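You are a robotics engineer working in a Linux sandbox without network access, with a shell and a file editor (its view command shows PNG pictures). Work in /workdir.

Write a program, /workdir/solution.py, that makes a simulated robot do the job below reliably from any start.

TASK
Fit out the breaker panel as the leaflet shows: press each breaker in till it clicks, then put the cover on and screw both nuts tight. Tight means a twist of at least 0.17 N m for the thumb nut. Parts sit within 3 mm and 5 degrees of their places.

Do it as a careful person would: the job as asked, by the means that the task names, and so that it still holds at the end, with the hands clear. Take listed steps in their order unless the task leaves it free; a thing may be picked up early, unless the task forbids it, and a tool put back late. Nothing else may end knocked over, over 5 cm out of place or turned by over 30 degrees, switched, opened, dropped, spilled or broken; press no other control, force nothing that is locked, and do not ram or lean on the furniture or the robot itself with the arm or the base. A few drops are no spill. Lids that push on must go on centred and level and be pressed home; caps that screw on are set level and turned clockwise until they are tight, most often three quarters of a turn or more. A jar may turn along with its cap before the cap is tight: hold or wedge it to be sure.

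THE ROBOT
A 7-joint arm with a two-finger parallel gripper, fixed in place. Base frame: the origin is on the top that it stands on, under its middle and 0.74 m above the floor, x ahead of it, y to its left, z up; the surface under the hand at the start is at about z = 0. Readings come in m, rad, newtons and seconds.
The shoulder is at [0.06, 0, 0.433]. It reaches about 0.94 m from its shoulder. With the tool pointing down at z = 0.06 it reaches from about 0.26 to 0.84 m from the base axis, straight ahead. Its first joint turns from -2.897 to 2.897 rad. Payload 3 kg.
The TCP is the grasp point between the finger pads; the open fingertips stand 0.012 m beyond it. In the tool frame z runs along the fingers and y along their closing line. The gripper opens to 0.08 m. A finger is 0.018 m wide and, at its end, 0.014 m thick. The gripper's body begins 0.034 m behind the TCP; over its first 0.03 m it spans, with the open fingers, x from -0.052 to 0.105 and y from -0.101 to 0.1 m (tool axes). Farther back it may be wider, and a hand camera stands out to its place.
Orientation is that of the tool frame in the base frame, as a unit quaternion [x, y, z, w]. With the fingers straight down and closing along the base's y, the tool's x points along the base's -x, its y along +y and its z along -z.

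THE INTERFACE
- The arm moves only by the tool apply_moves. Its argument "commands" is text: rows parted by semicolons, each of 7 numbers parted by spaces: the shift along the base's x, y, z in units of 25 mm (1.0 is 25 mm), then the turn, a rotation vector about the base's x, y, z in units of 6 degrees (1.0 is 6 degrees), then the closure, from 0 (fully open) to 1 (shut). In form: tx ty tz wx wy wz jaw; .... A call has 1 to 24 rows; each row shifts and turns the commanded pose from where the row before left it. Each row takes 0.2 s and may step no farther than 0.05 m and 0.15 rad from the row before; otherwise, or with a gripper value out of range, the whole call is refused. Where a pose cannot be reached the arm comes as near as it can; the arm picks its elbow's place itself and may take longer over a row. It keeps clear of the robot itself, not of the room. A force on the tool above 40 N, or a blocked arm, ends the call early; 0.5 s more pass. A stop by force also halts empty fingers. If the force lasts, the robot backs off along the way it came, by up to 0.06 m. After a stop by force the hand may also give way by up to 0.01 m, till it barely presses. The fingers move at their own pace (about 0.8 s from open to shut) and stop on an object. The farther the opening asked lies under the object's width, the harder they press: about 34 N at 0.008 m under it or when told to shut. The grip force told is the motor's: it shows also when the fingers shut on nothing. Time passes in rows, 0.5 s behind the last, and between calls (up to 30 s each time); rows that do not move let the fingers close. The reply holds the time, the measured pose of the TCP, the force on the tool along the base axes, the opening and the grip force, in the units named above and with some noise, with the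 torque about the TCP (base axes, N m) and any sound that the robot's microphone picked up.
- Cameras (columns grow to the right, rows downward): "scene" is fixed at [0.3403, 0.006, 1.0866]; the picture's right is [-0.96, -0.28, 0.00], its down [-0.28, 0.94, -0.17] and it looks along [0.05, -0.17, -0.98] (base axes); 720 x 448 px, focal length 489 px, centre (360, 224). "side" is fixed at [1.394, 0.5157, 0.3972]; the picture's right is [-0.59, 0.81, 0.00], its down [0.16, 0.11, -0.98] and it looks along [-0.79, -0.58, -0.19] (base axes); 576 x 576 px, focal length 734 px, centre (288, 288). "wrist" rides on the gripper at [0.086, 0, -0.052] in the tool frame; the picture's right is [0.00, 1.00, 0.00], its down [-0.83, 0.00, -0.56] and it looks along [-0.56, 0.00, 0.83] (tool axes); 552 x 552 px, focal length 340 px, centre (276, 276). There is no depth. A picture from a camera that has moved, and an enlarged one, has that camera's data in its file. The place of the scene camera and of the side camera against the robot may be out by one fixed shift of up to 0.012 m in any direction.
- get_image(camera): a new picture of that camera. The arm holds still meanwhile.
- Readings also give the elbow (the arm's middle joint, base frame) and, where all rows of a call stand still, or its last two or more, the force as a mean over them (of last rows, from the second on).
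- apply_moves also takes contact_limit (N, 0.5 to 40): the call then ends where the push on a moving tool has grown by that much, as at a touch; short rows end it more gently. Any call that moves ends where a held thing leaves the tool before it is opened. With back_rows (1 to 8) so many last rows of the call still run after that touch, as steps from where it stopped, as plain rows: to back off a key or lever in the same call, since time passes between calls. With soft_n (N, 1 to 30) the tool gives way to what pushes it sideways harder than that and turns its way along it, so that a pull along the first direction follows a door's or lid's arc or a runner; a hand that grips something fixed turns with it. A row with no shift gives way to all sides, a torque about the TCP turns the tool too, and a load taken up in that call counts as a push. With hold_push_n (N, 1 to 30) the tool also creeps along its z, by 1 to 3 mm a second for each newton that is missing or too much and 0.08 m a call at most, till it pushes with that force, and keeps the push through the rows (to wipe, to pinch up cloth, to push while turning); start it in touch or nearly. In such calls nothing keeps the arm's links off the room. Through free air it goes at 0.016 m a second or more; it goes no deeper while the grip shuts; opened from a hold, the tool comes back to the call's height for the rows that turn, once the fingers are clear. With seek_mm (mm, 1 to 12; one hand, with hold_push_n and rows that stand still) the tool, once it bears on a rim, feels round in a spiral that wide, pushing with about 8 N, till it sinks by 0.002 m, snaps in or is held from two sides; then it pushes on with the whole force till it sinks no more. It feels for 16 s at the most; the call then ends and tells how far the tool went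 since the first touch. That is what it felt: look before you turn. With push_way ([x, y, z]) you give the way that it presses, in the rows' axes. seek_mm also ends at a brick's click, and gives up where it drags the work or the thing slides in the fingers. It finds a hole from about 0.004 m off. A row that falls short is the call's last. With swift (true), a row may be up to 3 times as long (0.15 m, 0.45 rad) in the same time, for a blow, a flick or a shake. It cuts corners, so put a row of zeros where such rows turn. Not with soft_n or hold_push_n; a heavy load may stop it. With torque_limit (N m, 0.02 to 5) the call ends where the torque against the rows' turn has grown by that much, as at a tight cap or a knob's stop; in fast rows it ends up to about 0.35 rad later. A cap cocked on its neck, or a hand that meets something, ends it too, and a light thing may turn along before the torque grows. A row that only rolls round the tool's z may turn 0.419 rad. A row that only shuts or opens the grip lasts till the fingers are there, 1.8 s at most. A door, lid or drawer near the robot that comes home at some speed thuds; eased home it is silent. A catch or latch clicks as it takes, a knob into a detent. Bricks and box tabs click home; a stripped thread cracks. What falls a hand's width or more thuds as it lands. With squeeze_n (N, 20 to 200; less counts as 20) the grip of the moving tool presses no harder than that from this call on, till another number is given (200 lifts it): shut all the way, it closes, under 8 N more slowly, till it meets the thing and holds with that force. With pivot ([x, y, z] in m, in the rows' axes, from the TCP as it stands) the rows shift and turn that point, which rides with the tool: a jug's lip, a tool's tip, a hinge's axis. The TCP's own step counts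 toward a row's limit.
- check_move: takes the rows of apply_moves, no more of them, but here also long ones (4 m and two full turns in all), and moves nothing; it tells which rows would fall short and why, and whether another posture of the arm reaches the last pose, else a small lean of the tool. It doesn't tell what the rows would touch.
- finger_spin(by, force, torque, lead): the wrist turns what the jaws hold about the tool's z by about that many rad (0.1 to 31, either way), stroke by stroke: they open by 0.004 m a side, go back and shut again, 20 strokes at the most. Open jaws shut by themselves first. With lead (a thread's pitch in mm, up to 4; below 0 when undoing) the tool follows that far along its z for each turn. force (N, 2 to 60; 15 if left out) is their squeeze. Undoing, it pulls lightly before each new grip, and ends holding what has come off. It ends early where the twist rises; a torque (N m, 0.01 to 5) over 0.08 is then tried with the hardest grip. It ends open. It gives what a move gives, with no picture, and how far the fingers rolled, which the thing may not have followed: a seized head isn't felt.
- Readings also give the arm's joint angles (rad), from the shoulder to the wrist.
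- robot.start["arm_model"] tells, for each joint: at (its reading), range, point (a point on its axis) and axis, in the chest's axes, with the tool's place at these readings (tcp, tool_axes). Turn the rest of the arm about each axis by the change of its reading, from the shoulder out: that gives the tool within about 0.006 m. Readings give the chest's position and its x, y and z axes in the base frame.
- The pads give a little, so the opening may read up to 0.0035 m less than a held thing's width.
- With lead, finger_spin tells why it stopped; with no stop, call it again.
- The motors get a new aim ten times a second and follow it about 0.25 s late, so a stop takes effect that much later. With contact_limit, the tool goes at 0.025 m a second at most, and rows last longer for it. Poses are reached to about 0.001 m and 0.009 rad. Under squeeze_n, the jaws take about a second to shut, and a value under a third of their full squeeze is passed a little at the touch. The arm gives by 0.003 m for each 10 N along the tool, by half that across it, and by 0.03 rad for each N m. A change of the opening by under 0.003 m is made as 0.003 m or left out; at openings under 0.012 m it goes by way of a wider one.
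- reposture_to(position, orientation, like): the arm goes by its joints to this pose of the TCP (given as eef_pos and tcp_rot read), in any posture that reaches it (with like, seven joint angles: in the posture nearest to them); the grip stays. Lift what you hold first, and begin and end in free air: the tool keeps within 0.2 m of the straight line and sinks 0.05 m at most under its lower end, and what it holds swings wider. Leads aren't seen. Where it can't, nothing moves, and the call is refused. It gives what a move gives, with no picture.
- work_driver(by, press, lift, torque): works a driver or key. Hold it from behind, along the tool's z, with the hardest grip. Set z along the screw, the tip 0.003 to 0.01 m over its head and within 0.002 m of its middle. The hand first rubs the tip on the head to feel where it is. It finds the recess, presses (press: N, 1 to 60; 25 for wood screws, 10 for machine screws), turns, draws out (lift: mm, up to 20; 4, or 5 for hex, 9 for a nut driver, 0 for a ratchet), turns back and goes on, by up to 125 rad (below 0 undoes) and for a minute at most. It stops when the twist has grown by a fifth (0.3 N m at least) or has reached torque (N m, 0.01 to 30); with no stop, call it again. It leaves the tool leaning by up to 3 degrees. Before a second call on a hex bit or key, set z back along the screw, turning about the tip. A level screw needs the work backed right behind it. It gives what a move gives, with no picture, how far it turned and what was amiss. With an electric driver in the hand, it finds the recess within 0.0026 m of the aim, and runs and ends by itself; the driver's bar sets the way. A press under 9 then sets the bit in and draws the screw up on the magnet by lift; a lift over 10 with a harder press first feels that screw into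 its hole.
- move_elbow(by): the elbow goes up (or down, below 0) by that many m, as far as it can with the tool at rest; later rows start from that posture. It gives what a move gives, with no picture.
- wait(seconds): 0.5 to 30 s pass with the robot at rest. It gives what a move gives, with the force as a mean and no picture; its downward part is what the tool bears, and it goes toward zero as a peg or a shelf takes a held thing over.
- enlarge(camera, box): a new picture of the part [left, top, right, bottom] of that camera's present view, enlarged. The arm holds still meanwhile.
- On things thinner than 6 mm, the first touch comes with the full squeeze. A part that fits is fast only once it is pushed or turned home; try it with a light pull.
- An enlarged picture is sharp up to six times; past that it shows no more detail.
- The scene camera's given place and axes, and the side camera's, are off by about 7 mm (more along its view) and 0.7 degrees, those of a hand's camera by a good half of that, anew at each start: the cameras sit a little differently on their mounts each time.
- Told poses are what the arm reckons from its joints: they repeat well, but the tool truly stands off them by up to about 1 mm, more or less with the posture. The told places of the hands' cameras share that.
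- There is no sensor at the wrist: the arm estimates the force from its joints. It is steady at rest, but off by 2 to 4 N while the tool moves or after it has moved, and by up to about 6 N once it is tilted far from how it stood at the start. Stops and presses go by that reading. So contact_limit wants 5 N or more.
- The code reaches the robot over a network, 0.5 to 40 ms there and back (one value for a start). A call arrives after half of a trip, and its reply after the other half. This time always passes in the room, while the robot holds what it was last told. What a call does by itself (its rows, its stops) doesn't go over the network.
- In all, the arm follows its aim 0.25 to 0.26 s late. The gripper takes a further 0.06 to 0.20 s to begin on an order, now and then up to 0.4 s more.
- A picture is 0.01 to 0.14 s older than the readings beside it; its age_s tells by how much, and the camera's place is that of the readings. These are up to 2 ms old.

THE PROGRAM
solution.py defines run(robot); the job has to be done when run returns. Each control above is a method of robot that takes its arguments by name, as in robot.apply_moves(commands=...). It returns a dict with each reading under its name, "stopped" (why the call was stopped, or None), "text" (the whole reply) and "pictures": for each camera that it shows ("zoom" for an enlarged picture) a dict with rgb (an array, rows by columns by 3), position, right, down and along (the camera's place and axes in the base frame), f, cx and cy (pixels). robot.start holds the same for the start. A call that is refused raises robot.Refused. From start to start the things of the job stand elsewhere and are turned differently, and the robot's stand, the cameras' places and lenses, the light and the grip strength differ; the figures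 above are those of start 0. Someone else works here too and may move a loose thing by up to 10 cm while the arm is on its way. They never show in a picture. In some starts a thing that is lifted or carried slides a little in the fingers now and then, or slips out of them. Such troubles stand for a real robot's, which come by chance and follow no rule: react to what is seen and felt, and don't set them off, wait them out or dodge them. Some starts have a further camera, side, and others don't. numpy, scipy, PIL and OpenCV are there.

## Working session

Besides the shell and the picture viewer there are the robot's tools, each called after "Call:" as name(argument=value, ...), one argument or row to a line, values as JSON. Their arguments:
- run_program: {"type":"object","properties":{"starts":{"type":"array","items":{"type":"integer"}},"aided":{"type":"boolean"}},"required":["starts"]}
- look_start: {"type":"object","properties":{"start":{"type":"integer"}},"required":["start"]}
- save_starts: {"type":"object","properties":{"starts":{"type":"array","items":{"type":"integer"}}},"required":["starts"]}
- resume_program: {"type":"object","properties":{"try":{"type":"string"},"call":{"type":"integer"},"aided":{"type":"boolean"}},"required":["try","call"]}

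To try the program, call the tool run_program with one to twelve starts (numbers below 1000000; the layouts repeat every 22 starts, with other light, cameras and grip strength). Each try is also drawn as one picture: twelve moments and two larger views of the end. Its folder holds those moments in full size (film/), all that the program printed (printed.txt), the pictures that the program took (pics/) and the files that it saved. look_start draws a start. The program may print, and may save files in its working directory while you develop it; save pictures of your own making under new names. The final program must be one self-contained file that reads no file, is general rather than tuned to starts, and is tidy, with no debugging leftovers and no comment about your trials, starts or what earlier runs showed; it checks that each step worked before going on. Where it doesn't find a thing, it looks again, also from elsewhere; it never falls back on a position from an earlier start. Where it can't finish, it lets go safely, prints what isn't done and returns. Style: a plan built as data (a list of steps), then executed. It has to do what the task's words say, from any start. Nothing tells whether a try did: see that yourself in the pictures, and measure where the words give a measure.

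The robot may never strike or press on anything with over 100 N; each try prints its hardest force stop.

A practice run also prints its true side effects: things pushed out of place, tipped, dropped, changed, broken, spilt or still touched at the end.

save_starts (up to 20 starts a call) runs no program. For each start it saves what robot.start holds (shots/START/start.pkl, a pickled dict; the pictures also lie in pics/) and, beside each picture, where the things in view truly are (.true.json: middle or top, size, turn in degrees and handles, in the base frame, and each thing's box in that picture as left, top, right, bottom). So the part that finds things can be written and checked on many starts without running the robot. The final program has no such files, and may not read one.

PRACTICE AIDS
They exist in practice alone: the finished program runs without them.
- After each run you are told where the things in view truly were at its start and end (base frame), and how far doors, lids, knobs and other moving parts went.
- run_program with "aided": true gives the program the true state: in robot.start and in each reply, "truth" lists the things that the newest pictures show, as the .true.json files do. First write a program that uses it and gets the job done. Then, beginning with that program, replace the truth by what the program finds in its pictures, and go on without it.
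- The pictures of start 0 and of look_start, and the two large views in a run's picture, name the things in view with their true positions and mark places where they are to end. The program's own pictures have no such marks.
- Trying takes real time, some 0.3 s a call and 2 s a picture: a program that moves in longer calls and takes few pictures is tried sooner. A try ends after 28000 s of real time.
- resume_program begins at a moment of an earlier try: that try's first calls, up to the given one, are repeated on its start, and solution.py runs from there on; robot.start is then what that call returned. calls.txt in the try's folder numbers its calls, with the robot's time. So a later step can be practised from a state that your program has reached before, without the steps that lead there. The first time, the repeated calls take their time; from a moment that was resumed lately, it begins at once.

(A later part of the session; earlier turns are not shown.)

```bash
cd /workdir && ls && wc -l src/*.py && cat src/a_head.py src/b_shapes.py src/c_vision.py
```

```text
dev
pics
runs
shots
solution.py
src
start0
v
   103 src/a_head.py
   138 src/b_shapes.py
   226 src/c_vision.py
    89 src/d_find.py
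   173 src/e_arm.py
   177 src/f_hand.py
    63 src/g_grips.py
   234 src/h_parts.py
   194 src/j_bench.py
   139 src/k_survey.py
   201 src/l_plan.py
   149 src/m_carry.py
   171 src/n_fit.py
    91 src/z_run.py
  2148 total
"""Fit out the breaker panel: press in six breakers, put the cover on, tighten two thumb nuts.

Lengths are metres and poses are 4 x 4 matrices. The wrist camera is calibrated on the panel,
every part is located by fitting an edge model of it to pictures, and every hand pose is checked
against a box model of the table top and a model of the arm before the arm goes there.
"""
from contextlib import suppress
from copy import copy
from dataclasses import dataclass, replace
from functools import cache, cached_property
from itertools import combinations, product

import cv2
import numpy as np
from scipy.sparse.csgraph import dijkstra
from scipy.spatial import Delaunay
from scipy.spatial.transform import Rotation

MM = 0.001
DEG = np.pi / 180
X, Y, Z = np.eye(3)


class Trouble(Exception):
    """A step did not work."""


class Lost(Trouble):
    """A part is no longer known to be at the pose that it still has."""

    def __init__(self, part, how):
        super().__init__(f"the {part.kind} part {how}")
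        self.part = part


# ---------------------------------------------------------------- poses

def unit(v):
    return np.asarray(v, float) / np.linalg.norm(v)


def frame(position=(0, 0, 0), axes=None):
    pose = np.eye(4)
    pose[:3, 3] = position
    if axes is not None:
        pose[:3, :3] = axes
    return pose


def shift(x=0.0, y=0.0, z=0.0):
    return frame((x, y, z))


def turn(axis, angle):
    return frame(axes=Rotation.from_rotvec(np.asarray(axis, float) * angle).as_matrix())


def twist(six):
    """The pose made of a shift and a rotation vector."""
    return frame(six[:3], cv2.Rodrigues(np.asarray(six[3:], float))[0])


def flat(x, y, yaw, z=0.0):
    return shift(x, y, z) @ turn(Z, yaw)


def inverse(pose):
    return frame(-pose[:3, :3].T @ pose[:3, 3], pose[:3, :3].T)


def carry(pose, points):
    return np.asarray(points, float) @ pose[:3, :3].T + pose[:3, 3]


def rotation_vector(axes):
    return Rotation.from_matrix(axes).as_rotvec()


def apart(a, b):
    """Distance and angle between two poses."""
    cosine = (np.trace(a[:3, :3].T @ b[:3, :3]) - 1) / 2
    return np.linalg.norm(a[:3, 3] - b[:3, 3]), np.arccos(np.clip(cosine, -1, 1))


def near(a, b, distance, angle):
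    off, askew = apart(a, b)
    return off <= distance and askew <= angle


def between(a, b, share):
    swing = rotation_vector(b[:3, :3] @ a[:3, :3].T) * share
    return frame(a[:3, 3] + share * (b[:3, 3] - a[:3, 3]),
                 Rotation.from_rotvec(swing).as_matrix() @ a[:3, :3])


def heading(v):
    return np.arctan2(v[1], v[0])


def levelled(pose, z=0.0):
    return flat(*pose[:2, 3], heading(pose[:3, 0]), z)


# ---------------------------------------------------------------- the kit (figures in mm)

def box(x0, x1, y0, y1, z0, z1):
    return np.array([[x0, y0, z0], [x1, y1, z1]]) * MM


def corners(solid):
    return np.array(list(product(*np.transpose(solid))))


def line(a, b):
    return [np.array([a, b]) * MM]


def outline(points):
    points = np.array(points) * MM
    return list(np.stack([points, np.roll(points, -1, 0)], 1))


def rectangle(x0, x1, y0, y1, z):
    return outline([(x0, y0, z), (x1, y0, z), (x1, y1, z), (x0, y1, z)])


def ring(centre, radius, u=X, v=Y, sides=12):
    angles = np.arange(sides)[:, None] * 2 * np.pi / sides
    radius *= 1 + (np.pi / sides) ** 2 / 3
    return outline(np.array(centre) + radius * (np.cos(angles) * u + np.sin(angles) * v))


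def uprights(xs, ys, z0, z1):
    return [line((x, y, z0), (x, y, z1))[0] for x in xs for y in ys]


@dataclass
class Shape:
    edges: list                                  # what shows in a picture
    solids: list                                 # what hides edges
    hull: list                                   # what the hand keeps clear of
    rounded: int = 0                             # so many of the first edges are not sharp

    @property
    def middle(self):
        return (np.min(self.hull, (0, 1)) + np.max(self.hull, (0, 1))) / 2


PITCH = 25.4 * MM
TRAY_Z = 13.2 * MM
RIM_Z = 66.3 * MM
STUD_Z = 79.5 * MM
STUDS = {"front": (-80, -61), "back": (50, 61)}
SHOULDER_Z = 52 * MM
BREAKER_HEIGHT = 74 * MM
RIVETS = ((28, 22), (27, 44), (-12, 44), (-28, 20))
PLATE = 2 * MM
COVER_REST = box(-118, 118, -55, 55, -18, 0)
COVER_REST_Z = 18 * MM
HANDLE_Y = -52 * MM
STICKER = (45, 105.2, -68.9, -40.8)
NUT_RADIUS = 12.1 * MM
NUT_HEIGHT = 14 * MM
NUT_GRIP = 15.5 * MM     # the TCP over the foot of a nut that is turned


def panel_shape():
    edges = (rectangle(-119, 119, -78, 78, 66.3) + rectangle(-116, 116, -75, 75, 66.3)
             + rectangle(-119, 119, -78, 78, 0) + rectangle(-100.2, 100.2, 17.8, 32.2, 13.4)
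             + rectangle(-39.8, 89.8, -65.9, -57.1, 17) + rectangle(-101.7, 101.7, 45.7, 62.1, 3.6))
    solids = [box(-119, 119, -78, -75, 0, 66.3), box(-119, 119, 75, 78, 0, 66.3),
              box(-119, -116, -78, 78, 0, 66.3), box(116, 119, -78, 78, 0, 66.3),
              box(-119, 119, -78, 78, -5, 3.6), box(-39.8, 89.8, -65.9, -57.1, 0, 17)]
    solids += [box(-108, 108, -43, -38.5, 0, 20), box(-108, 108, 38.5, 43, 0, 20),
               box(-108, -102, -43, 43, 0, 20), box(102, 108, -43, 43, 0, 20)]
    hull = solids[:4] + [box(-119, 119, -78, 78, 0, 23), box(-141, 141, -12, 12, 0, 2), box(-136, 136, -5, 5, 0, 4.7)]
    for x in (np.arange(8) - 3.5) * PITCH / MM:
        solids.append(box(x - 1.3, x + 1.3, 17, 33, 0, 23))
    for x, y in STUDS.values():
        inner, outer = np.sign(y) * 52, np.sign(y) * 75
        edges += rectangle(x - 11, x + 11, inner, outer, 66.3) + ring((x, y, 79.5), 2)
        fittings = [box(x - 11, x + 11, *sorted((inner, outer)), 64, 66.3),
                    box(x - 2.7, x + 2.7, y - 2.7, y + 2.7, 60, 79.3)]
        solids += fittings
        hull += fittings
    return Shape(edges, solids, hull)


def breaker_shape(poles):
    """Origin under the middle, x across, y towards the bus bar, z towards the toggle."""
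    half = poles * 12.7 - 0.45
    toggle = poles * 12.7 - 8.7
    solids = [box(-half, half, -38, 38, 0, 52), box(-half, half, -22, 22, 52, 64.7),
              box(-toggle, toggle, -3, 5, 64.7, 74)]
    side = half - 0.15
    rounded = (rectangle(-side, side, -37.8, 37.8, 51.8) + rectangle(-side, side, -37.8, 37.8, 1.6)
               + uprights((-side, side), (-37.8, 37.8), 3, 52)
               + rectangle(-side, side, -21.9, 21.9, 64.5) + uprights((-side, side), (-21.9, 21.9), 52, 64))
    sharp = [line((-half, y, 52), (half, y, 52))[0] for y in (-22, 22)]
    for x, (y, z) in product((-half - 0.1, half + 0.1), RIVETS):
        sharp += ring((x, y, z), 2.15, Y, Z)
    return Shape(rounded + sharp, solids, solids, len(rounded))


def cover_shape():
    rounded = (rectangle(-120.9, 120.9, -79.9, 79.9, 1.9) + rectangle(-120.9, 120.9, -79.9, 79.9, 0.1)
               + rectangle(-103, 103, -23.7, 23.7, 1.9) + rectangle(-103, 103, -23.7, 23.7, 0.1)
               + rectangle(-19.6, 19.6, -57.7, -46.3, 23.4) + uprights((-19.6, 19.6), (-57.7, -46.3), 4, 22))
    sharp = rectangle(-101.2, 101.2, 26.6, 39.7, 2) + rectangle(*STICKER, 2)
    for x, y in STUDS.values():
        sharp += ring((x, y, 2), 3.6)
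    solids = [box(-121, 121, -80, -23.7, 0, 2), box(-121, 121, 23.7, 80, 0, 2),
              box(-121, -103, -80, 80, 0, 2), box(103, 121, -80, 80, 0, 2), box(-20, 20, -58, -46, 0, 24)]
    return Shape(rounded + sharp, solids, [box(-121, 121, -80, 80, 0, 2), solids[-1]], len(rounded))


def nut_shape():
    edges = ring((0, 0, 14), 11.9, sides=24) + ring((0, 0, 4), 11.9, sides=24) + ring((0, 0, 14), 3.1) + ring((0, 0, 0), 3.1)
    solids = [box(-x, x, -y, y, 4, 14) for x, y in ((11.7, 3.2), (10.5, 6), (8.6, 8.6), (6, 10.5), (3.2, 11.7))]
    return Shape(edges, solids + [box(-4.8, 4.8, -4.8, 4.8, 0, 4)], [box(-12.5, 12.5, -12.5, 12.5, 0, 14)])


def leaflet_shape():
    """The printed face, x across it and y up it from the middle of its foot."""
    edges = rectangle(-210, 210, 0, 303, 0) + rectangle(-202, 202, 7, 273, 0) + line((-202, 140, 0), (202, 140, 0))
    for x in (-101, 0, 101):
        edges += line((x, 7, 0), (x, 273, 0))
    return Shape(edges, [box(-210, 210, 0, 303, -3, 0)], [box(-214, 214, -4, 307, -150, 4)])


LEAFLET = leaflet_shape()
LEAFLET_LEAN = turn(X, 60 * DEG)
PANEL = panel_shape()
COVER = cover_shape()
NUT = nut_shape()
POLES = {"red": 2, "yellow": 2, "green": 1, "blue": 1}
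BREAKERS = {colour: breaker_shape(poles) for colour, poles in POLES.items()}
SHAPES = {**BREAKERS, "cover": COVER, "nut": NUT}
KIT = {"red": 1, "yellow": 1, "green": 2, "blue": 2, "cover": 1, "nut": 2}


# ---------------------------------------------------------------- pictures and edge fitting

def hidden(points, eye, solids):
    """Which points lie behind one of the boxes, seen from the eye."""
    solids = np.asarray(solids) + [[0.3 * MM], [-0.3 * MM]]
    way = eye - points
    way[np.abs(way) < 1e-9] = 1e-9
    enter, leave = 0.0, 1.0
    for k in range(3):
        low, high = ((solids[:, side, k, None] - points[:, k]) / way[:, k] for side in (0, 1))
        enter, leave = np.maximum(enter, np.minimum(low, high)), np.minimum(leave, np.maximum(low, high))
    return (enter < leave).any(0)


def ramp(value, low, high):
    return np.clip((value - low) / (high - low), 0, 1)


class View:
    """A picture, its camera, and the things that block its sight as (pose, boxes)."""

    def __init__(self, picture, cast=0.0):
        rgb = np.asarray(picture["rgb"], np.float32)
        self.size = np.array(rgb.shape[1::-1])
        self.cast = cast
        self.focal = float(picture["f"])
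        self.centre = np.array([picture["cx"], picture["cy"]], float)
        axes = np.array([picture["right"], picture["down"], picture["along"]]).T
        self.told = frame(picture["position"], Rotation.from_matrix(axes).as_matrix())
        self.pose = self.told
        self.blinds = []
        smooth = cv2.GaussianBlur(rgb, (0, 0), 0.7)
        self.tone = np.sqrt(smooth + 8)
        red, green, blue = np.log(smooth + 12).transpose(2, 0, 1)
        # Lightness, red against blue, and green against both: a colour cast only shifts these.
        self.tint = np.dstack([(red + green + blue) / 3, red - blue, 2 * green - red - blue])

    @property
    def eye(self):
        return self.pose[:3, 3]

    @cached_property
    def colours(self):
        """How much each pixel looks like each kind of part, and like a breaker's grey body."""
        _, warm, green = (self.tint - np.float32(self.cast)).transpose(2, 0, 1)
        gold = ramp(green, 0.17, 0.37) * ramp(warm, 0.5, 0.8)
        return {"red": ramp(-green, 0.3, 0.5), "green": ramp(green, 0.25, 0.45) * ramp(-warm, -0.5, -0.3),
                "blue": ramp(-warm, 0.28, 0.52), "yellow": gold, "nut": gold, "cover": gold,
                "body": ramp(-warm, -0.24, -0.1) * ramp(warm, -0.6, -0.4) * ramp(-np.abs(green), -0.4, -0.25)}

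    def within(self, pose):
        """The same view, told in the frame of a pose."""
        moved = copy(self)
        moved.pose = inverse(pose) @ self.pose
        moved.blinds = [(inverse(pose) @ place, solids) for place, solids in self.blinds]
        return moved

    def project(self, points):
        local = carry(inverse(self.pose), points)
        return self.centre + self.focal * local[..., :2] / np.maximum(local[..., 2:], 1e-4)

    def on_level(self, pixels, z):
        pixels = np.asarray(pixels, float)
        rays = np.concatenate([(pixels - self.centre) / self.focal, np.ones(pixels.shape[:-1] + (1,))], -1)
        rays = rays @ self.pose[:3, :3].T
        return self.eye + rays * (z - self.eye[2]) / np.minimum(rays[..., 2:], -1e-3)

    def scale(self, point):
        """Pixels to the metre at that point."""
        return self.focal / max((point - self.eye) @ self.pose[:3, 2], 0.02)

    def shows(self, points, blinds=(), border=2):
        pixels = self.project(points)
        seen = ((pixels > border) & (pixels < self.size - border)).all(-1)
        for pose, solids in [*self.blinds, *blinds]:
            back = inverse(pose)
            seen &= ~hidden(carry(back, points), carry(back, self.eye), solids)
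        return seen

    def read(self, image, pixels, smoothing=cv2.INTER_LINEAR):
        grid = np.clip(np.asarray(pixels) - 0.5, -10, 10000).astype(np.float32)
        grid = grid if grid.ndim == 3 else grid[:, None]
        values = cv2.remap(image, grid[..., 0], grid[..., 1], smoothing, borderMode=cv2.BORDER_REPLICATE)
        return values if np.ndim(pixels) == 3 else values[:, 0]


def match_edges(view, shape, pose, reach, blinds):
    """Points on the model's visible edges with the picture's edge that lies within reach of each."""
    edges = carry(pose, shape.edges)
    ends = view.project(edges)
    counts = np.clip(np.linalg.norm(ends[:, 1] - ends[:, 0], axis=1) / 4, 1, 70).astype(int)
    which = np.repeat(np.arange(len(edges)), counts)
    share = np.concatenate([(np.arange(n) + 0.5) / n for n in counts])[:, None]
    span = edges[which, 1] - edges[which, 0]
    points = edges[which, 0] + share * span
    seen = view.shows(points, [(pose, shape.solids), *blinds], reach + 2)
    points, span, rounded = points[seen], span[seen], which[seen] < shape.rounded
    if len(points) < 8:
        return None
    pixels = view.project(points)
    along = view.project(points + 1e-3 * span) - pixels
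    along /= np.linalg.norm(along, axis=1, keepdims=True) + 1e-12
    across = along[:, ::-1] * [-1, 1]
    steps = np.arange(-reach - 1, reach + 1.01, 0.5)
    track = pixels[:, None] + steps[:, None] * across[:, None]
    profile = sum(view.read(view.tone, track + side * along[:, None], cv2.INTER_CUBIC) for side in (-1.3, 0, 1.3))
    slope = np.linalg.norm(profile[:, 2:] - profile[:, :-2], axis=2) / 3
    inner, steps = slope[:, 1:-1], steps[2:-2]
    merit = np.sqrt(inner) * np.exp(-(steps / reach) ** 2) * (inner >= slope[:, :-2]) * (inner > slope[:, 2:])
    best, rows = merit.argmax(1), np.arange(len(points))
    before, peak, after = slope[rows, best], slope[rows, best + 1], slope[rows, best + 2]
    aside = steps[best] + np.clip(0.25 * (before - after) / np.minimum(before - 2 * peak + after, -1e-6), -0.5, 0.5)
    weight = ramp(peak, 0.1, 0.45) * (merit.max(1) > 0)
    model, eye = carry(inverse(pose), points), carry(inverse(pose), view.eye)
    # Where a rounded edge is not an outline, its place in the picture depends on the light.
    trust = np.where(rounded & hidden(model + 0.03 * (model - eye), eye, shape.solids), 0.1, 1)
    return model, pixels + aside[:, None] * across, across, weight, trust


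def edge_errors(view, pose, matches):
    """Misses in pixels, and how they change as the thing or the camera shifts and turns."""
    model, found, across = matches[:3]
    points = carry(pose, model)
    local = carry(inverse(view.pose), points)
    flat_on = local[:, :2] / local[:, 2:]
    miss = ((view.centre + view.focal * flat_on - found) * across).sum(1)
    pull = np.column_stack([across, -(across * flat_on).sum(1)]) * view.focal / local[:, 2:]
    in_base = pull @ view.pose[:3, :3].T
    return (miss, np.hstack([in_base, np.cross(points - pose[:3, 3], in_base)]),
            -np.hstack([pull, np.cross(local, pull)]))


def nudged(pose, six):
    """The pose shifted and turned about its own origin, along the base's axes."""
    return frame(pose[:3, 3] + six[:3], twist(six)[:3, :3] @ pose[:3, :3])


def offset(pose, goal):
    """The shift and turn that nudge a pose onto the goal."""
    return np.r_[goal[:3, 3] - pose[:3, 3], rotation_vector(goal[:3, :3] @ pose[:3, :3].T)]


@dataclass
class Fit:
    pose: np.ndarray
    support: float = 0.0     # share of the visible model edges that the picture confirms
    points: int = 0


def leeway(slide, spin, rise=0.3 * MM, tilt=0.2 * DEG):
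    return np.array([slide, slide, rise, tilt, tilt, spin])


def fit(views, shape, start, slack, blinds=(), reach=4 * MM, first=None, pivot=None):
    """Move a model onto the edges in the pictures; slack is how far the start may be off, at the pivot if one is given."""
    change, result, lever = np.zeros(6) if first is None else offset(start, first), Fit(start), np.eye(6)
    if pivot is not None:
        lever[:3, 3:] = np.cross(np.eye(3), pivot - start[:3, 3]).T
    stiffness = lever.T @ np.diag(4 / slack ** 2) @ lever
    for share in (1, 0.7, 0.45, 0.3, 0.2, 0.1, 0):
        pose = nudged(start, change)
        reaches = [np.clip(round(share * reach * v.scale(pose[:3, 3])), 2, 30) for v in views]
        found = [(v, r, match_edges(v, shape, pose, r, blinds)) for v, r in zip(views, reaches)]
        found = [entry for entry in found if entry[2]]
        if not found:
            return Fit(start)
        for _ in range(3):
            normal, pull, hits = stiffness, stiffness @ change, []
            for view, pixels, matches in found:
                miss, by_pose, _ = edge_errors(view, nudged(start, change), matches)
                weight = matches[3] * matches[4] / (1 + (miss / (0.3 * pixels)) ** 2)
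                normal = normal + by_pose.T @ (by_pose * weight[:, None])
                pull = pull + by_pose.T @ (weight * miss)
                hits.append(matches[3] * (np.abs(miss) < max(0.9, 0.4 * MM * view.scale(pose[:3, 3]))))
            change = change - np.linalg.solve(normal, pull)
        hits = np.concatenate(hits)
        result = Fit(nudged(start, change), hits.mean(), len(hits))
    return result


def best_fit(fits):
    return max(fits, key=lambda result: result.support * min(result.points, 100), default=Fit(np.eye(4)))


def search(views, shape, start, slack, blinds=(), hops=(9, 6, 3)):
    """Like fit, with fresh tries round the best one, since edges lie side by side."""
    best = fit(views, shape, start, slack, blinds, hops[0] * MM)
    for hop in np.array(hops) * MM:
        ways = [way * side for way in best.pose[:3, :3].T for side in (-1, 1) if np.abs(way) @ slack[:3] > hop / 2]
        if best.support < 0.9:
            best = best_fit([best, *(fit(views, shape, start, slack, blinds, 0.7 * hop, shift(*hop * way) @ best.pose)
                                     for way in ways)])
    return best


def calibrate(views, panel):
    """The wrist camera's place on its mount and the panel's pose, from views of the panel; and how many agree."""
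    stiffness = 4 / np.r_[leeway(0.05, 0.2, 1.5 * MM, 0.2 * DEG), [6 * MM] * 2, 12 * MM, [0.6 * DEG] * 3,
                          np.tile([0.1 * MM] * 3 + [0.02 * DEG] * 3, len(views))] ** 2
    state, fits = np.zeros(len(stiffness)), [Fit(panel)] * len(views)
    matches = [None] * len(views)
    for _ in range(2):
        for k, view in enumerate(views):
            view.pose = view.told @ twist(state[6:12])
            if fits[k].support < 0.82:
                again = search([view], PANEL, nudged(panel, state[:6]), leeway(0.03, 0.1, 0.012, 1 * DEG))
                if again.support > fits[k].support and again.points > 150:
                    fits[k], matches[k] = again, match_edges(view, PANEL, again.pose, 2, ())
        good = [k for k, each in enumerate(fits) if each.support > max(0.6, 0.87 * best_fit(fits).support)]
        for spread in (30, 10, 3, 1, 0.5, 0.5, 0.5):
            normal, pull = np.diag(stiffness), stiffness * state
            for k in good:
                own = slice(12 + 6 * k, 18 + 6 * k)
                views[k].pose = views[k].told @ twist(state[6:12] + state[own])
                miss, by_pose, by_camera = edge_errors(views[k], nudged(panel, state[:6]), matches[k])
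                slopes = np.zeros((len(miss), len(state)))
                slopes[:, :6], slopes[:, 6:12], slopes[:, own] = by_pose, by_camera, by_camera
                weight = matches[k][3] / (1 + (miss / spread) ** 2)
                normal += slopes.T @ (slopes * weight[:, None])
                pull += slopes.T @ (weight * miss)
            state -= np.linalg.solve(normal, pull)
    for view in views:
        view.pose = view.told @ twist(state[6:12])
    return twist(state[6:12]), nudged(panel, state[:6]), len(good)
```

```bash
cd /workdir && cat src/d_find.py src/e_arm.py
```

```text
# ---------------------------------------------------------------- finding things

LIGHT, WARM, GREEN = range(3)


def likely_places(view, z, centre, size, merit, count):
    """The best poses on a level for a pattern; merit(patch) scores it from the mean tints of rectangles."""
    step = 4 * MM
    ticks = np.arange(-size / 2, size / 2, step)
    grid = np.dstack([*np.meshgrid(ticks, ticks), np.zeros((len(ticks),) * 2)])
    found = []
    for yaw in np.arange(0, 360, 4) * DEG:
        level = flat(centre[0], centre[1], yaw, z)
        pixels = view.project(carry(level, grid))
        plan = view.read(view.tint, pixels)

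        def patch(x0, x1, y0, y1):
            mean = cv2.blur(plan, (int((x1 - x0) * MM / step) | 1, int((y1 - y0) * MM / step) | 1))
            return np.roll(mean, (-round((y0 + y1) / 2 * MM / step), -round((x0 + x1) / 2 * MM / step)), (0, 1))

        score = np.where(((pixels > 0) & (pixels < view.size)).all(-1), merit(patch), -9)
        for _ in range(2):
            row, column = np.unravel_index(score.argmax(), score.shape)
            found.append((score[row, column], level @ shift(ticks[column], ticks[row], -z)))
            score[max(row - 10, 0):row + 10, max(column - 10, 0):column + 10] = -9
    places = []
    for _, pose in sorted(found, key=lambda entry: -entry[0]):
        if len(places) < count and not any(near(pose, other, 15 * MM, 15 * DEG) for other in places):
            places.append(pose)
    return places


def panel_merit(patch):
    """A copper strip on a dark tray."""
    scores = []
    for x0, x1 in ((-98, -32), (-32, 32), (32, 98)):
        strip, tray, rail = patch(x0, x1, 20, 30), patch(x0, x1, -16, 12), patch(x0, x1, 37, 43)
        scores.append(np.minimum(strip[..., WARM] - np.maximum(tray[..., WARM], rail[..., WARM]), 0.6)
                      + 0.3 * np.clip(strip[..., LIGHT] - tray[..., LIGHT], -1, 0.5)
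                      + 0.3 * np.clip(patch(x0, x1, -70, -46)[..., LIGHT] - tray[..., LIGHT], -1, 0.3))
    ends = np.maximum(patch(-118, -106, 20, 30)[..., WARM], patch(106, 118, 20, 30)[..., WARM])
    return np.mean(scores, 0) + 0.5 * np.min(scores, 0) + 0.3 * np.minimum(patch(-98, 98, 20, 30)[..., WARM] - ends, 0.5)


def cover_merit(patch):
    """A grey plate with a yellow sticker, a black handle and a white strip."""
    plate = (patch(-110, -30, -72, -32) + patch(-110, 110, 46, 74)) / 2
    sticker, handle, strip = patch(50, 100, -65, -45), patch(-16, 16, -57, -47), patch(-98, 98, 29, 37)
    return (np.minimum(sticker[..., GREEN] - plate[..., GREEN], 0.7)
            + 0.5 * np.minimum(sticker[..., WARM] - plate[..., WARM], 1)
            + np.minimum(plate[..., LIGHT] - handle[..., LIGHT], 0.5)
            + 1.5 * np.minimum(strip[..., LIGHT] - plate[..., LIGHT], 0.3)
            - np.abs(strip[..., WARM] - plate[..., WARM]) / 2)


def find_panel(view):
    centre = view.on_level(view.centre, 0)
    places = likely_places(view, TRAY_Z, centre, 1.5, panel_merit, 5)
    return best_fit(fit([view], PANEL, place @ shift(x), leeway(0.03, 0.1, 8 * MM, 0.7 * DEG), reach=7 * MM)
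                    for place in places for x in (-8 * MM, 0, 8 * MM))


def find_cover(view, around, blinds):
    places = likely_places(view, COVER_REST_Z + PLATE, around, 0.9, cover_merit, 4)
    slack = leeway(0.03, 0.1, 3 * MM, 1 * DEG)
    rough = best_fit(fit([view], COVER, place @ shift(z=COVER_REST_Z), slack, blinds, 8 * MM) for place in places)
    return search([view], COVER, rough.pose, slack, blinds, (14, 7, 3)) if rough.support > 0.4 else rough


def find_leaflet(views, panel):
    """The leaflet behind the panel, by its eight dark drawings on light paper."""
    middles = np.array([(x, y, 0) for x in (-152, -51, 51, 152) for y in (58, 196)]) * MM
    drawings = middles[:, None] + np.array([(-22, 0, 0), (0, 0, 0), (22, 0, 0), (0, -14, 0), (0, 14, 0)]) * MM
    paper = middles[:, None] + np.array([(-25, -44, 0), (20, -44, 0), (-20, 45, 0), (-46, -30, 0), (46, 30, 0)]) * MM
    poses = np.array([panel @ flat(x, y, yaw) @ LEAFLET_LEAN for x, y, yaw in product(
        np.arange(-0.24, 0.24, 0.012), np.arange(0.09, 0.3, 0.008), np.arange(-24, 25, 3) * DEG)])
    spots = np.einsum("nij,kj->nki", poses[:, :3, :3], np.r_[paper, drawings].reshape(-1, 3)) + poses[:, None, :3, 3]
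    score = np.zeros(len(poses))
    for view in views:
        pixels = view.project(spots)
        light = view.read(cv2.GaussianBlur(view.tint[..., LIGHT], (0, 0), 2), pixels).reshape(len(poses), 2, 8, -1).mean(3)
        inside = ((pixels > 0) & (pixels < view.size)).reshape(len(poses), 2, 8, -1).all((1, 3))
        score += (np.clip(light[:, 0] - light[:, 1], -0.4, 0.4) * inside).sum(1)
    slack, blinds = leeway(0.03, 0.1, 3 * MM), [(panel, PANEL.solids[:5])]
    rough = best_fit(fit(views, LEAFLET, poses[k], slack, blinds, 8 * MM) for k in np.argsort(-score)[:6])
    rough = search(views, LEAFLET, rough.pose, slack, blinds, (14, 7))
    return best_fit(search(views, LEAFLET, rough.pose @ shift(x), slack, blinds, (7,)) for x in (-0.101, 0, 0.101))


# ---------------------------------------------------------------- clearances and the arm's geometry

FAR = 40 * MM            # clearances are not told apart beyond this
FULL_GAP = 80 * MM
TIP = 12 * MM            # the fingertips beyond the TCP
CAMERA = shift(0.0864, 0, -0.052) @ turn(Y, -34.22 * DEG) @ turn(Z, np.pi / 2)
DOWN = turn(Y, np.pi)    # fingers straight down, the camera on the base's -x side
PALM = [box(-21, 21, -102, 102, -70, -35), box(-25, 25, -104, 106, -135, -70), box(-46, 46, -46, 46, -170, -100),
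        box(-45, 45, -92, 0, -150, -105), box(-53, -29, -18, 18, -84, -45), box(74, 108, -16, 16, -86, -48),
        box(25, 80, -10, 10, -102, -72)]
FIXTURES = [box(-1500, 1500, -1500, 1500, -100, 0), box(-1500, 1500, -1500, 1500, 930, 1000),     # table, cameras
            box(-210, 152, -122, 236, 0, 103), box(-100, 138, -100, 100, 100, 245),                # pedestal, foot
            box(-15, 135, -75, 75, 245, 500), box(-205, -125, 155, 235, 100, 1000)]                # column, pole


def fingers(gap, widest=None):
    """The two fingers at this gap, or all that they sweep between it and the widest."""
    inner, outer = gap / MM / 2, (widest or gap) / MM / 2
    return [box(-half, half, *sorted((side * (inner + near_side), side * (outer + far_side))), z0, z1)
            for side in (-1, 1) for half, near_side, far_side, z0, z1 in
            ((9, 0, 14.5, -7, 9), (6.5, 0, 14.5, 9, TIP / MM), (10.5, 8, 26, -35, -7))]


def spread(solids):
    """Boxes as poses of their middles and half sizes."""
    solids = np.asarray(solids)
    poses = np.tile(np.eye(4), (len(solids), 1, 1))
    poses[:, :3, 3] = solids.mean(1)
    return poses, (solids[:, 1] - solids[:, 0]) / 2


class Obstacles:
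    """Boxes in the room, given as (pose, boxes)."""

    def __init__(self, things):
        self.poses = np.concatenate([pose @ spread(solids)[0] for pose, solids in things])
        self.half = np.concatenate([spread(solids)[1] for _, solids in things])

    def distances(self, points):
        local = np.einsum("nki,kij->nkj", points[:, None] - self.poses[:, :3, 3], self.poses[:, :3, :3])
        return np.linalg.norm(np.maximum(np.abs(local) - self.half, 0), axis=2)

    def clearance(self, poses, solids, grip=np.eye(4)):
        """For each pose, how far at least the boxes that ride on it stay from the obstacles."""
        poses = np.reshape(poses, (-1, 4, 4))
        if len(poses) > 400:
            return np.concatenate([self.clearance(poses[k:k + 400], solids, grip) for k in range(0, len(poses), 400)])
        own, half = spread(solids)
        riding = (poses[:, None] @ (grip @ own)).reshape(-1, 4, 4)
        half = np.tile(half, (len(poses), 1))
        mine, theirs = np.nonzero(self.distances(riding[:, :3, 3]) < np.linalg.norm(half, axis=1)[:, None] + FAR)
        a, b, back = half[mine], self.half[theirs], riding[mine, :3, :3].transpose(0, 2, 1)
        axes = back @ self.poses[theirs, :3, :3]
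        gone = np.einsum("nij,nj->ni", back, self.poses[theirs, :3, 3] - riding[mine, :3, 3])
        size = np.abs(axes)
        gaps = [np.abs(gone) - a - np.einsum("nij,nj->ni", size, b),
                np.abs(np.einsum("nij,ni->nj", axes, gone)) - b - np.einsum("nij,ni->nj", size, a)]
        for i, j, k in ((0, 1, 2), (1, 2, 0), (2, 0, 1)):
            reach = (a[:, [j]] * size[:, k] + a[:, [k]] * size[:, j]
                     + np.roll(b, -1, 1) * np.roll(size[:, i], -2, 1) + np.roll(b, -2, 1) * np.roll(size[:, i], -1, 1))
            gap = np.abs(gone[:, [k]] * axes[:, j] - gone[:, [j]] * axes[:, k]) - reach
            length = np.sqrt(np.maximum(1 - axes[:, i] ** 2, 1e-9))
            gaps.append(np.where(length > 0.01, gap / length, -1))
        result = np.full(len(poses), FAR)
        np.minimum.at(result, mine // len(own), np.hstack(gaps).max(1))
        return result


class Arm:
    """Forward and inverse kinematics, for many postures at a time."""

    def __init__(self, start):
        model = start["arm_model"]
        chest = frame(start["chest position"], np.transpose(start["chest axes"]))
        self.rest = np.array(model["at"])
        self.low, self.high = np.transpose(model["range"]) + [[0.1], [-0.1]]
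        self.low[3] = 0.62      # short of the outstretched elbow
        self.points = carry(chest, model["point"])
        self.axes = np.array([unit(chest[:3, :3] @ axis) for axis in model["axis"]])
        self.tool = chest @ frame(model["tcp"], Rotation.from_matrix(np.transpose(model["tool_axes"])).as_matrix())
        elbow, wrist, flange = self.points[[3, 4, 6]]
        hinge, forearm, side, spindle = self.axes[3:]
        head = flange + (wrist - flange) @ spindle * spindle
        balls = [(3, elbow + k * hinge, 0.07) for k in (-0.05, 0.05)]
        balls += [(4, wrist - k * forearm, 0.065) for k in (0.36, 0.29, 0.22)]
        balls += [(4, wrist - k * forearm + 0.07 * side, 0.058) for k in (0.15, 0.08, 0)]
        balls += [(5, wrist, 0.06), (5, (wrist + head) / 2, 0.058)]
        balls += [(5, head + k * spindle, 0.052) for k in (-0.04, 0.03)]
        self.ball_links, self.ball_centres, self.ball_radii = map(np.array, zip(*balls))

    def links(self, joints):
        changes = np.reshape(joints, (-1, 7)) - self.rest
        turns = Rotation.from_rotvec((changes[..., None] * self.axes).reshape(-1, 3)).as_matrix().reshape(-1, 7, 3, 3)
        links = np.tile(np.eye(4), (len(changes), 7, 1, 1))
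        links[..., :3, :3] = turns
        links[..., :3, 3] = self.points - np.einsum("nkij,kj->nki", turns, self.points)
        for k in range(1, 7):
            links[:, k] = links[:, k - 1] @ links[:, k]
        return links

    def tools(self, joints):
        return self.links(joints)[:, 6] @ self.tool

    def clearance(self, joints, obstacles):
        links = self.links(joints)[:, self.ball_links]
        centres = np.einsum("nkij,kj->nki", links[..., :3, :3], self.ball_centres) + links[..., :3, 3]
        gaps = obstacles.distances(centres.reshape(-1, 3)).min(1).reshape(len(links), -1) - self.ball_radii
        return gaps.min(1)

    def spare_reach(self, tools):
        """How much farther the wrist could be from the shoulder, at these poses of the tool."""
        shoulder, elbow, wrist = self.points[[1, 3, 4]]
        lever = carry(inverse(self.tool), wrist)
        x, y, z = np.einsum("nji,nj->in", tools[:, :3, :3], shoulder - tools[:, :3, 3])
        needed = np.hypot(np.hypot(x, y) - np.hypot(*lever[:2]), z - lever[2])
        return np.linalg.norm(elbow - shoulder) + np.linalg.norm(wrist - elbow) - needed

    def strain(self, joints):
        """How awkward postures are: near a stop, or with the elbow swung out."""
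        room = np.minimum(joints - self.low, self.high - joints)
        return (np.maximum(1 - room / 0.35, 0) ** 2).sum(-1) + 0.6 * joints[..., 2] ** 2

    def solve(self, goals, seeds, steps=60, relax=1.0):
        """Postures for the goals, and whether each is reached; relax draws them to easy ones."""
        joints = np.array(seeds, float).reshape(-1, 7)
        goals = np.reshape(goals, (-1, 4, 4))
        for step in range(steps + 1):
            links = self.links(joints)
            tools = links[:, 6] @ self.tool
            swing = rotation_vector(goals[:, :3, :3] @ tools[:, :3, :3].transpose(0, 2, 1))
            error = np.hstack([goals[:, :3, 3] - tools[:, :3, 3], 0.25 * swing])
            if step == steps:
                return joints, np.linalg.norm(error, axis=1) < 0.5 * MM
            axes = np.einsum("nkij,kj->nki", links[..., :3, :3], self.axes)
            points = np.einsum("nkij,kj->nki", links[..., :3, :3], self.points) + links[..., :3, 3]
            slopes = np.dstack([np.cross(axes, tools[:, None, :3, 3] - points), 0.25 * axes])
            wish = 0.3 * (np.maximum(self.low + 0.35 - joints, 0) - np.maximum(joints - self.high + 0.35, 0))
            wish[:, 2] -= 0.1 * joints[:, 2]
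            wish *= relax * (step < steps - 12)
            free = np.ones_like(joints)
            for _ in range(2):
                moving = slopes * free[..., None]
                rest = error - np.einsum("nki,nk->ni", moving, wish)
                square = moving.transpose(0, 2, 1) @ moving + 1e-4 * np.eye(6)
                change = free * wish + (moving @ np.linalg.solve(square, rest[..., None]))[..., 0]
                free *= ~((joints <= self.low) & (change < 0) | (joints >= self.high) & (change > 0))
            change /= np.maximum(np.abs(change).max(1, keepdims=True) / 0.35, 1)
            joints = np.clip(joints + change, self.low, self.high)

    def postures(self, goals, obstacles, room=15 * MM, onward=()):
        """The easiest clear posture for each goal and its strain, which is infinite where there is none.

        Each of the onward lists holds poses that must lie a small move of the joints away.
        """
        goals = np.reshape(goals, (-1, 4, 4))
        seeds = np.array([(-0.2 * roll, 0.3, 0, 2.2, roll, bend, spin) for spin in (-2.3, 0.7)
                          for roll, bend in ((0, 0.4), (-1.4, 0.9), (1.4, 0.9), (-2.6, 0.3), (2.6, 0.3))])
        count, seeds = len(seeds), np.tile(seeds, (len(goals), 1, 1))
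        wrists = goals[:, :3, 3] - 0.2 * goals[:, :3, 2] - self.points[0]
        seeds[..., 0] += np.arctan2(wrists[:, 1], wrists[:, 0])[:, None]
        joints, reached = self.solve(np.repeat(goals, count, 0), seeds, 50)
        strain = np.where(reached & (self.clearance(joints, obstacles) > room), self.strain(joints), np.inf)
        for poses in onward:
            some = np.flatnonzero(np.isfinite(strain))
            if len(some):
                ends, reached = self.solve(np.asarray(poses)[some // count], joints[some], 14, 0)
                change = np.abs(ends - joints[some]).max(1)
                reached &= (change < 0.8) & (self.clearance(ends, obstacles) > room)
                strain[some] += np.where(reached, 3 * np.maximum(change - 0.3, 0), np.inf)
        strain = strain.reshape(-1, count)
        return joints.reshape(-1, count, 7)[np.arange(len(goals)), strain.argmin(1)], strain.min(1)
```

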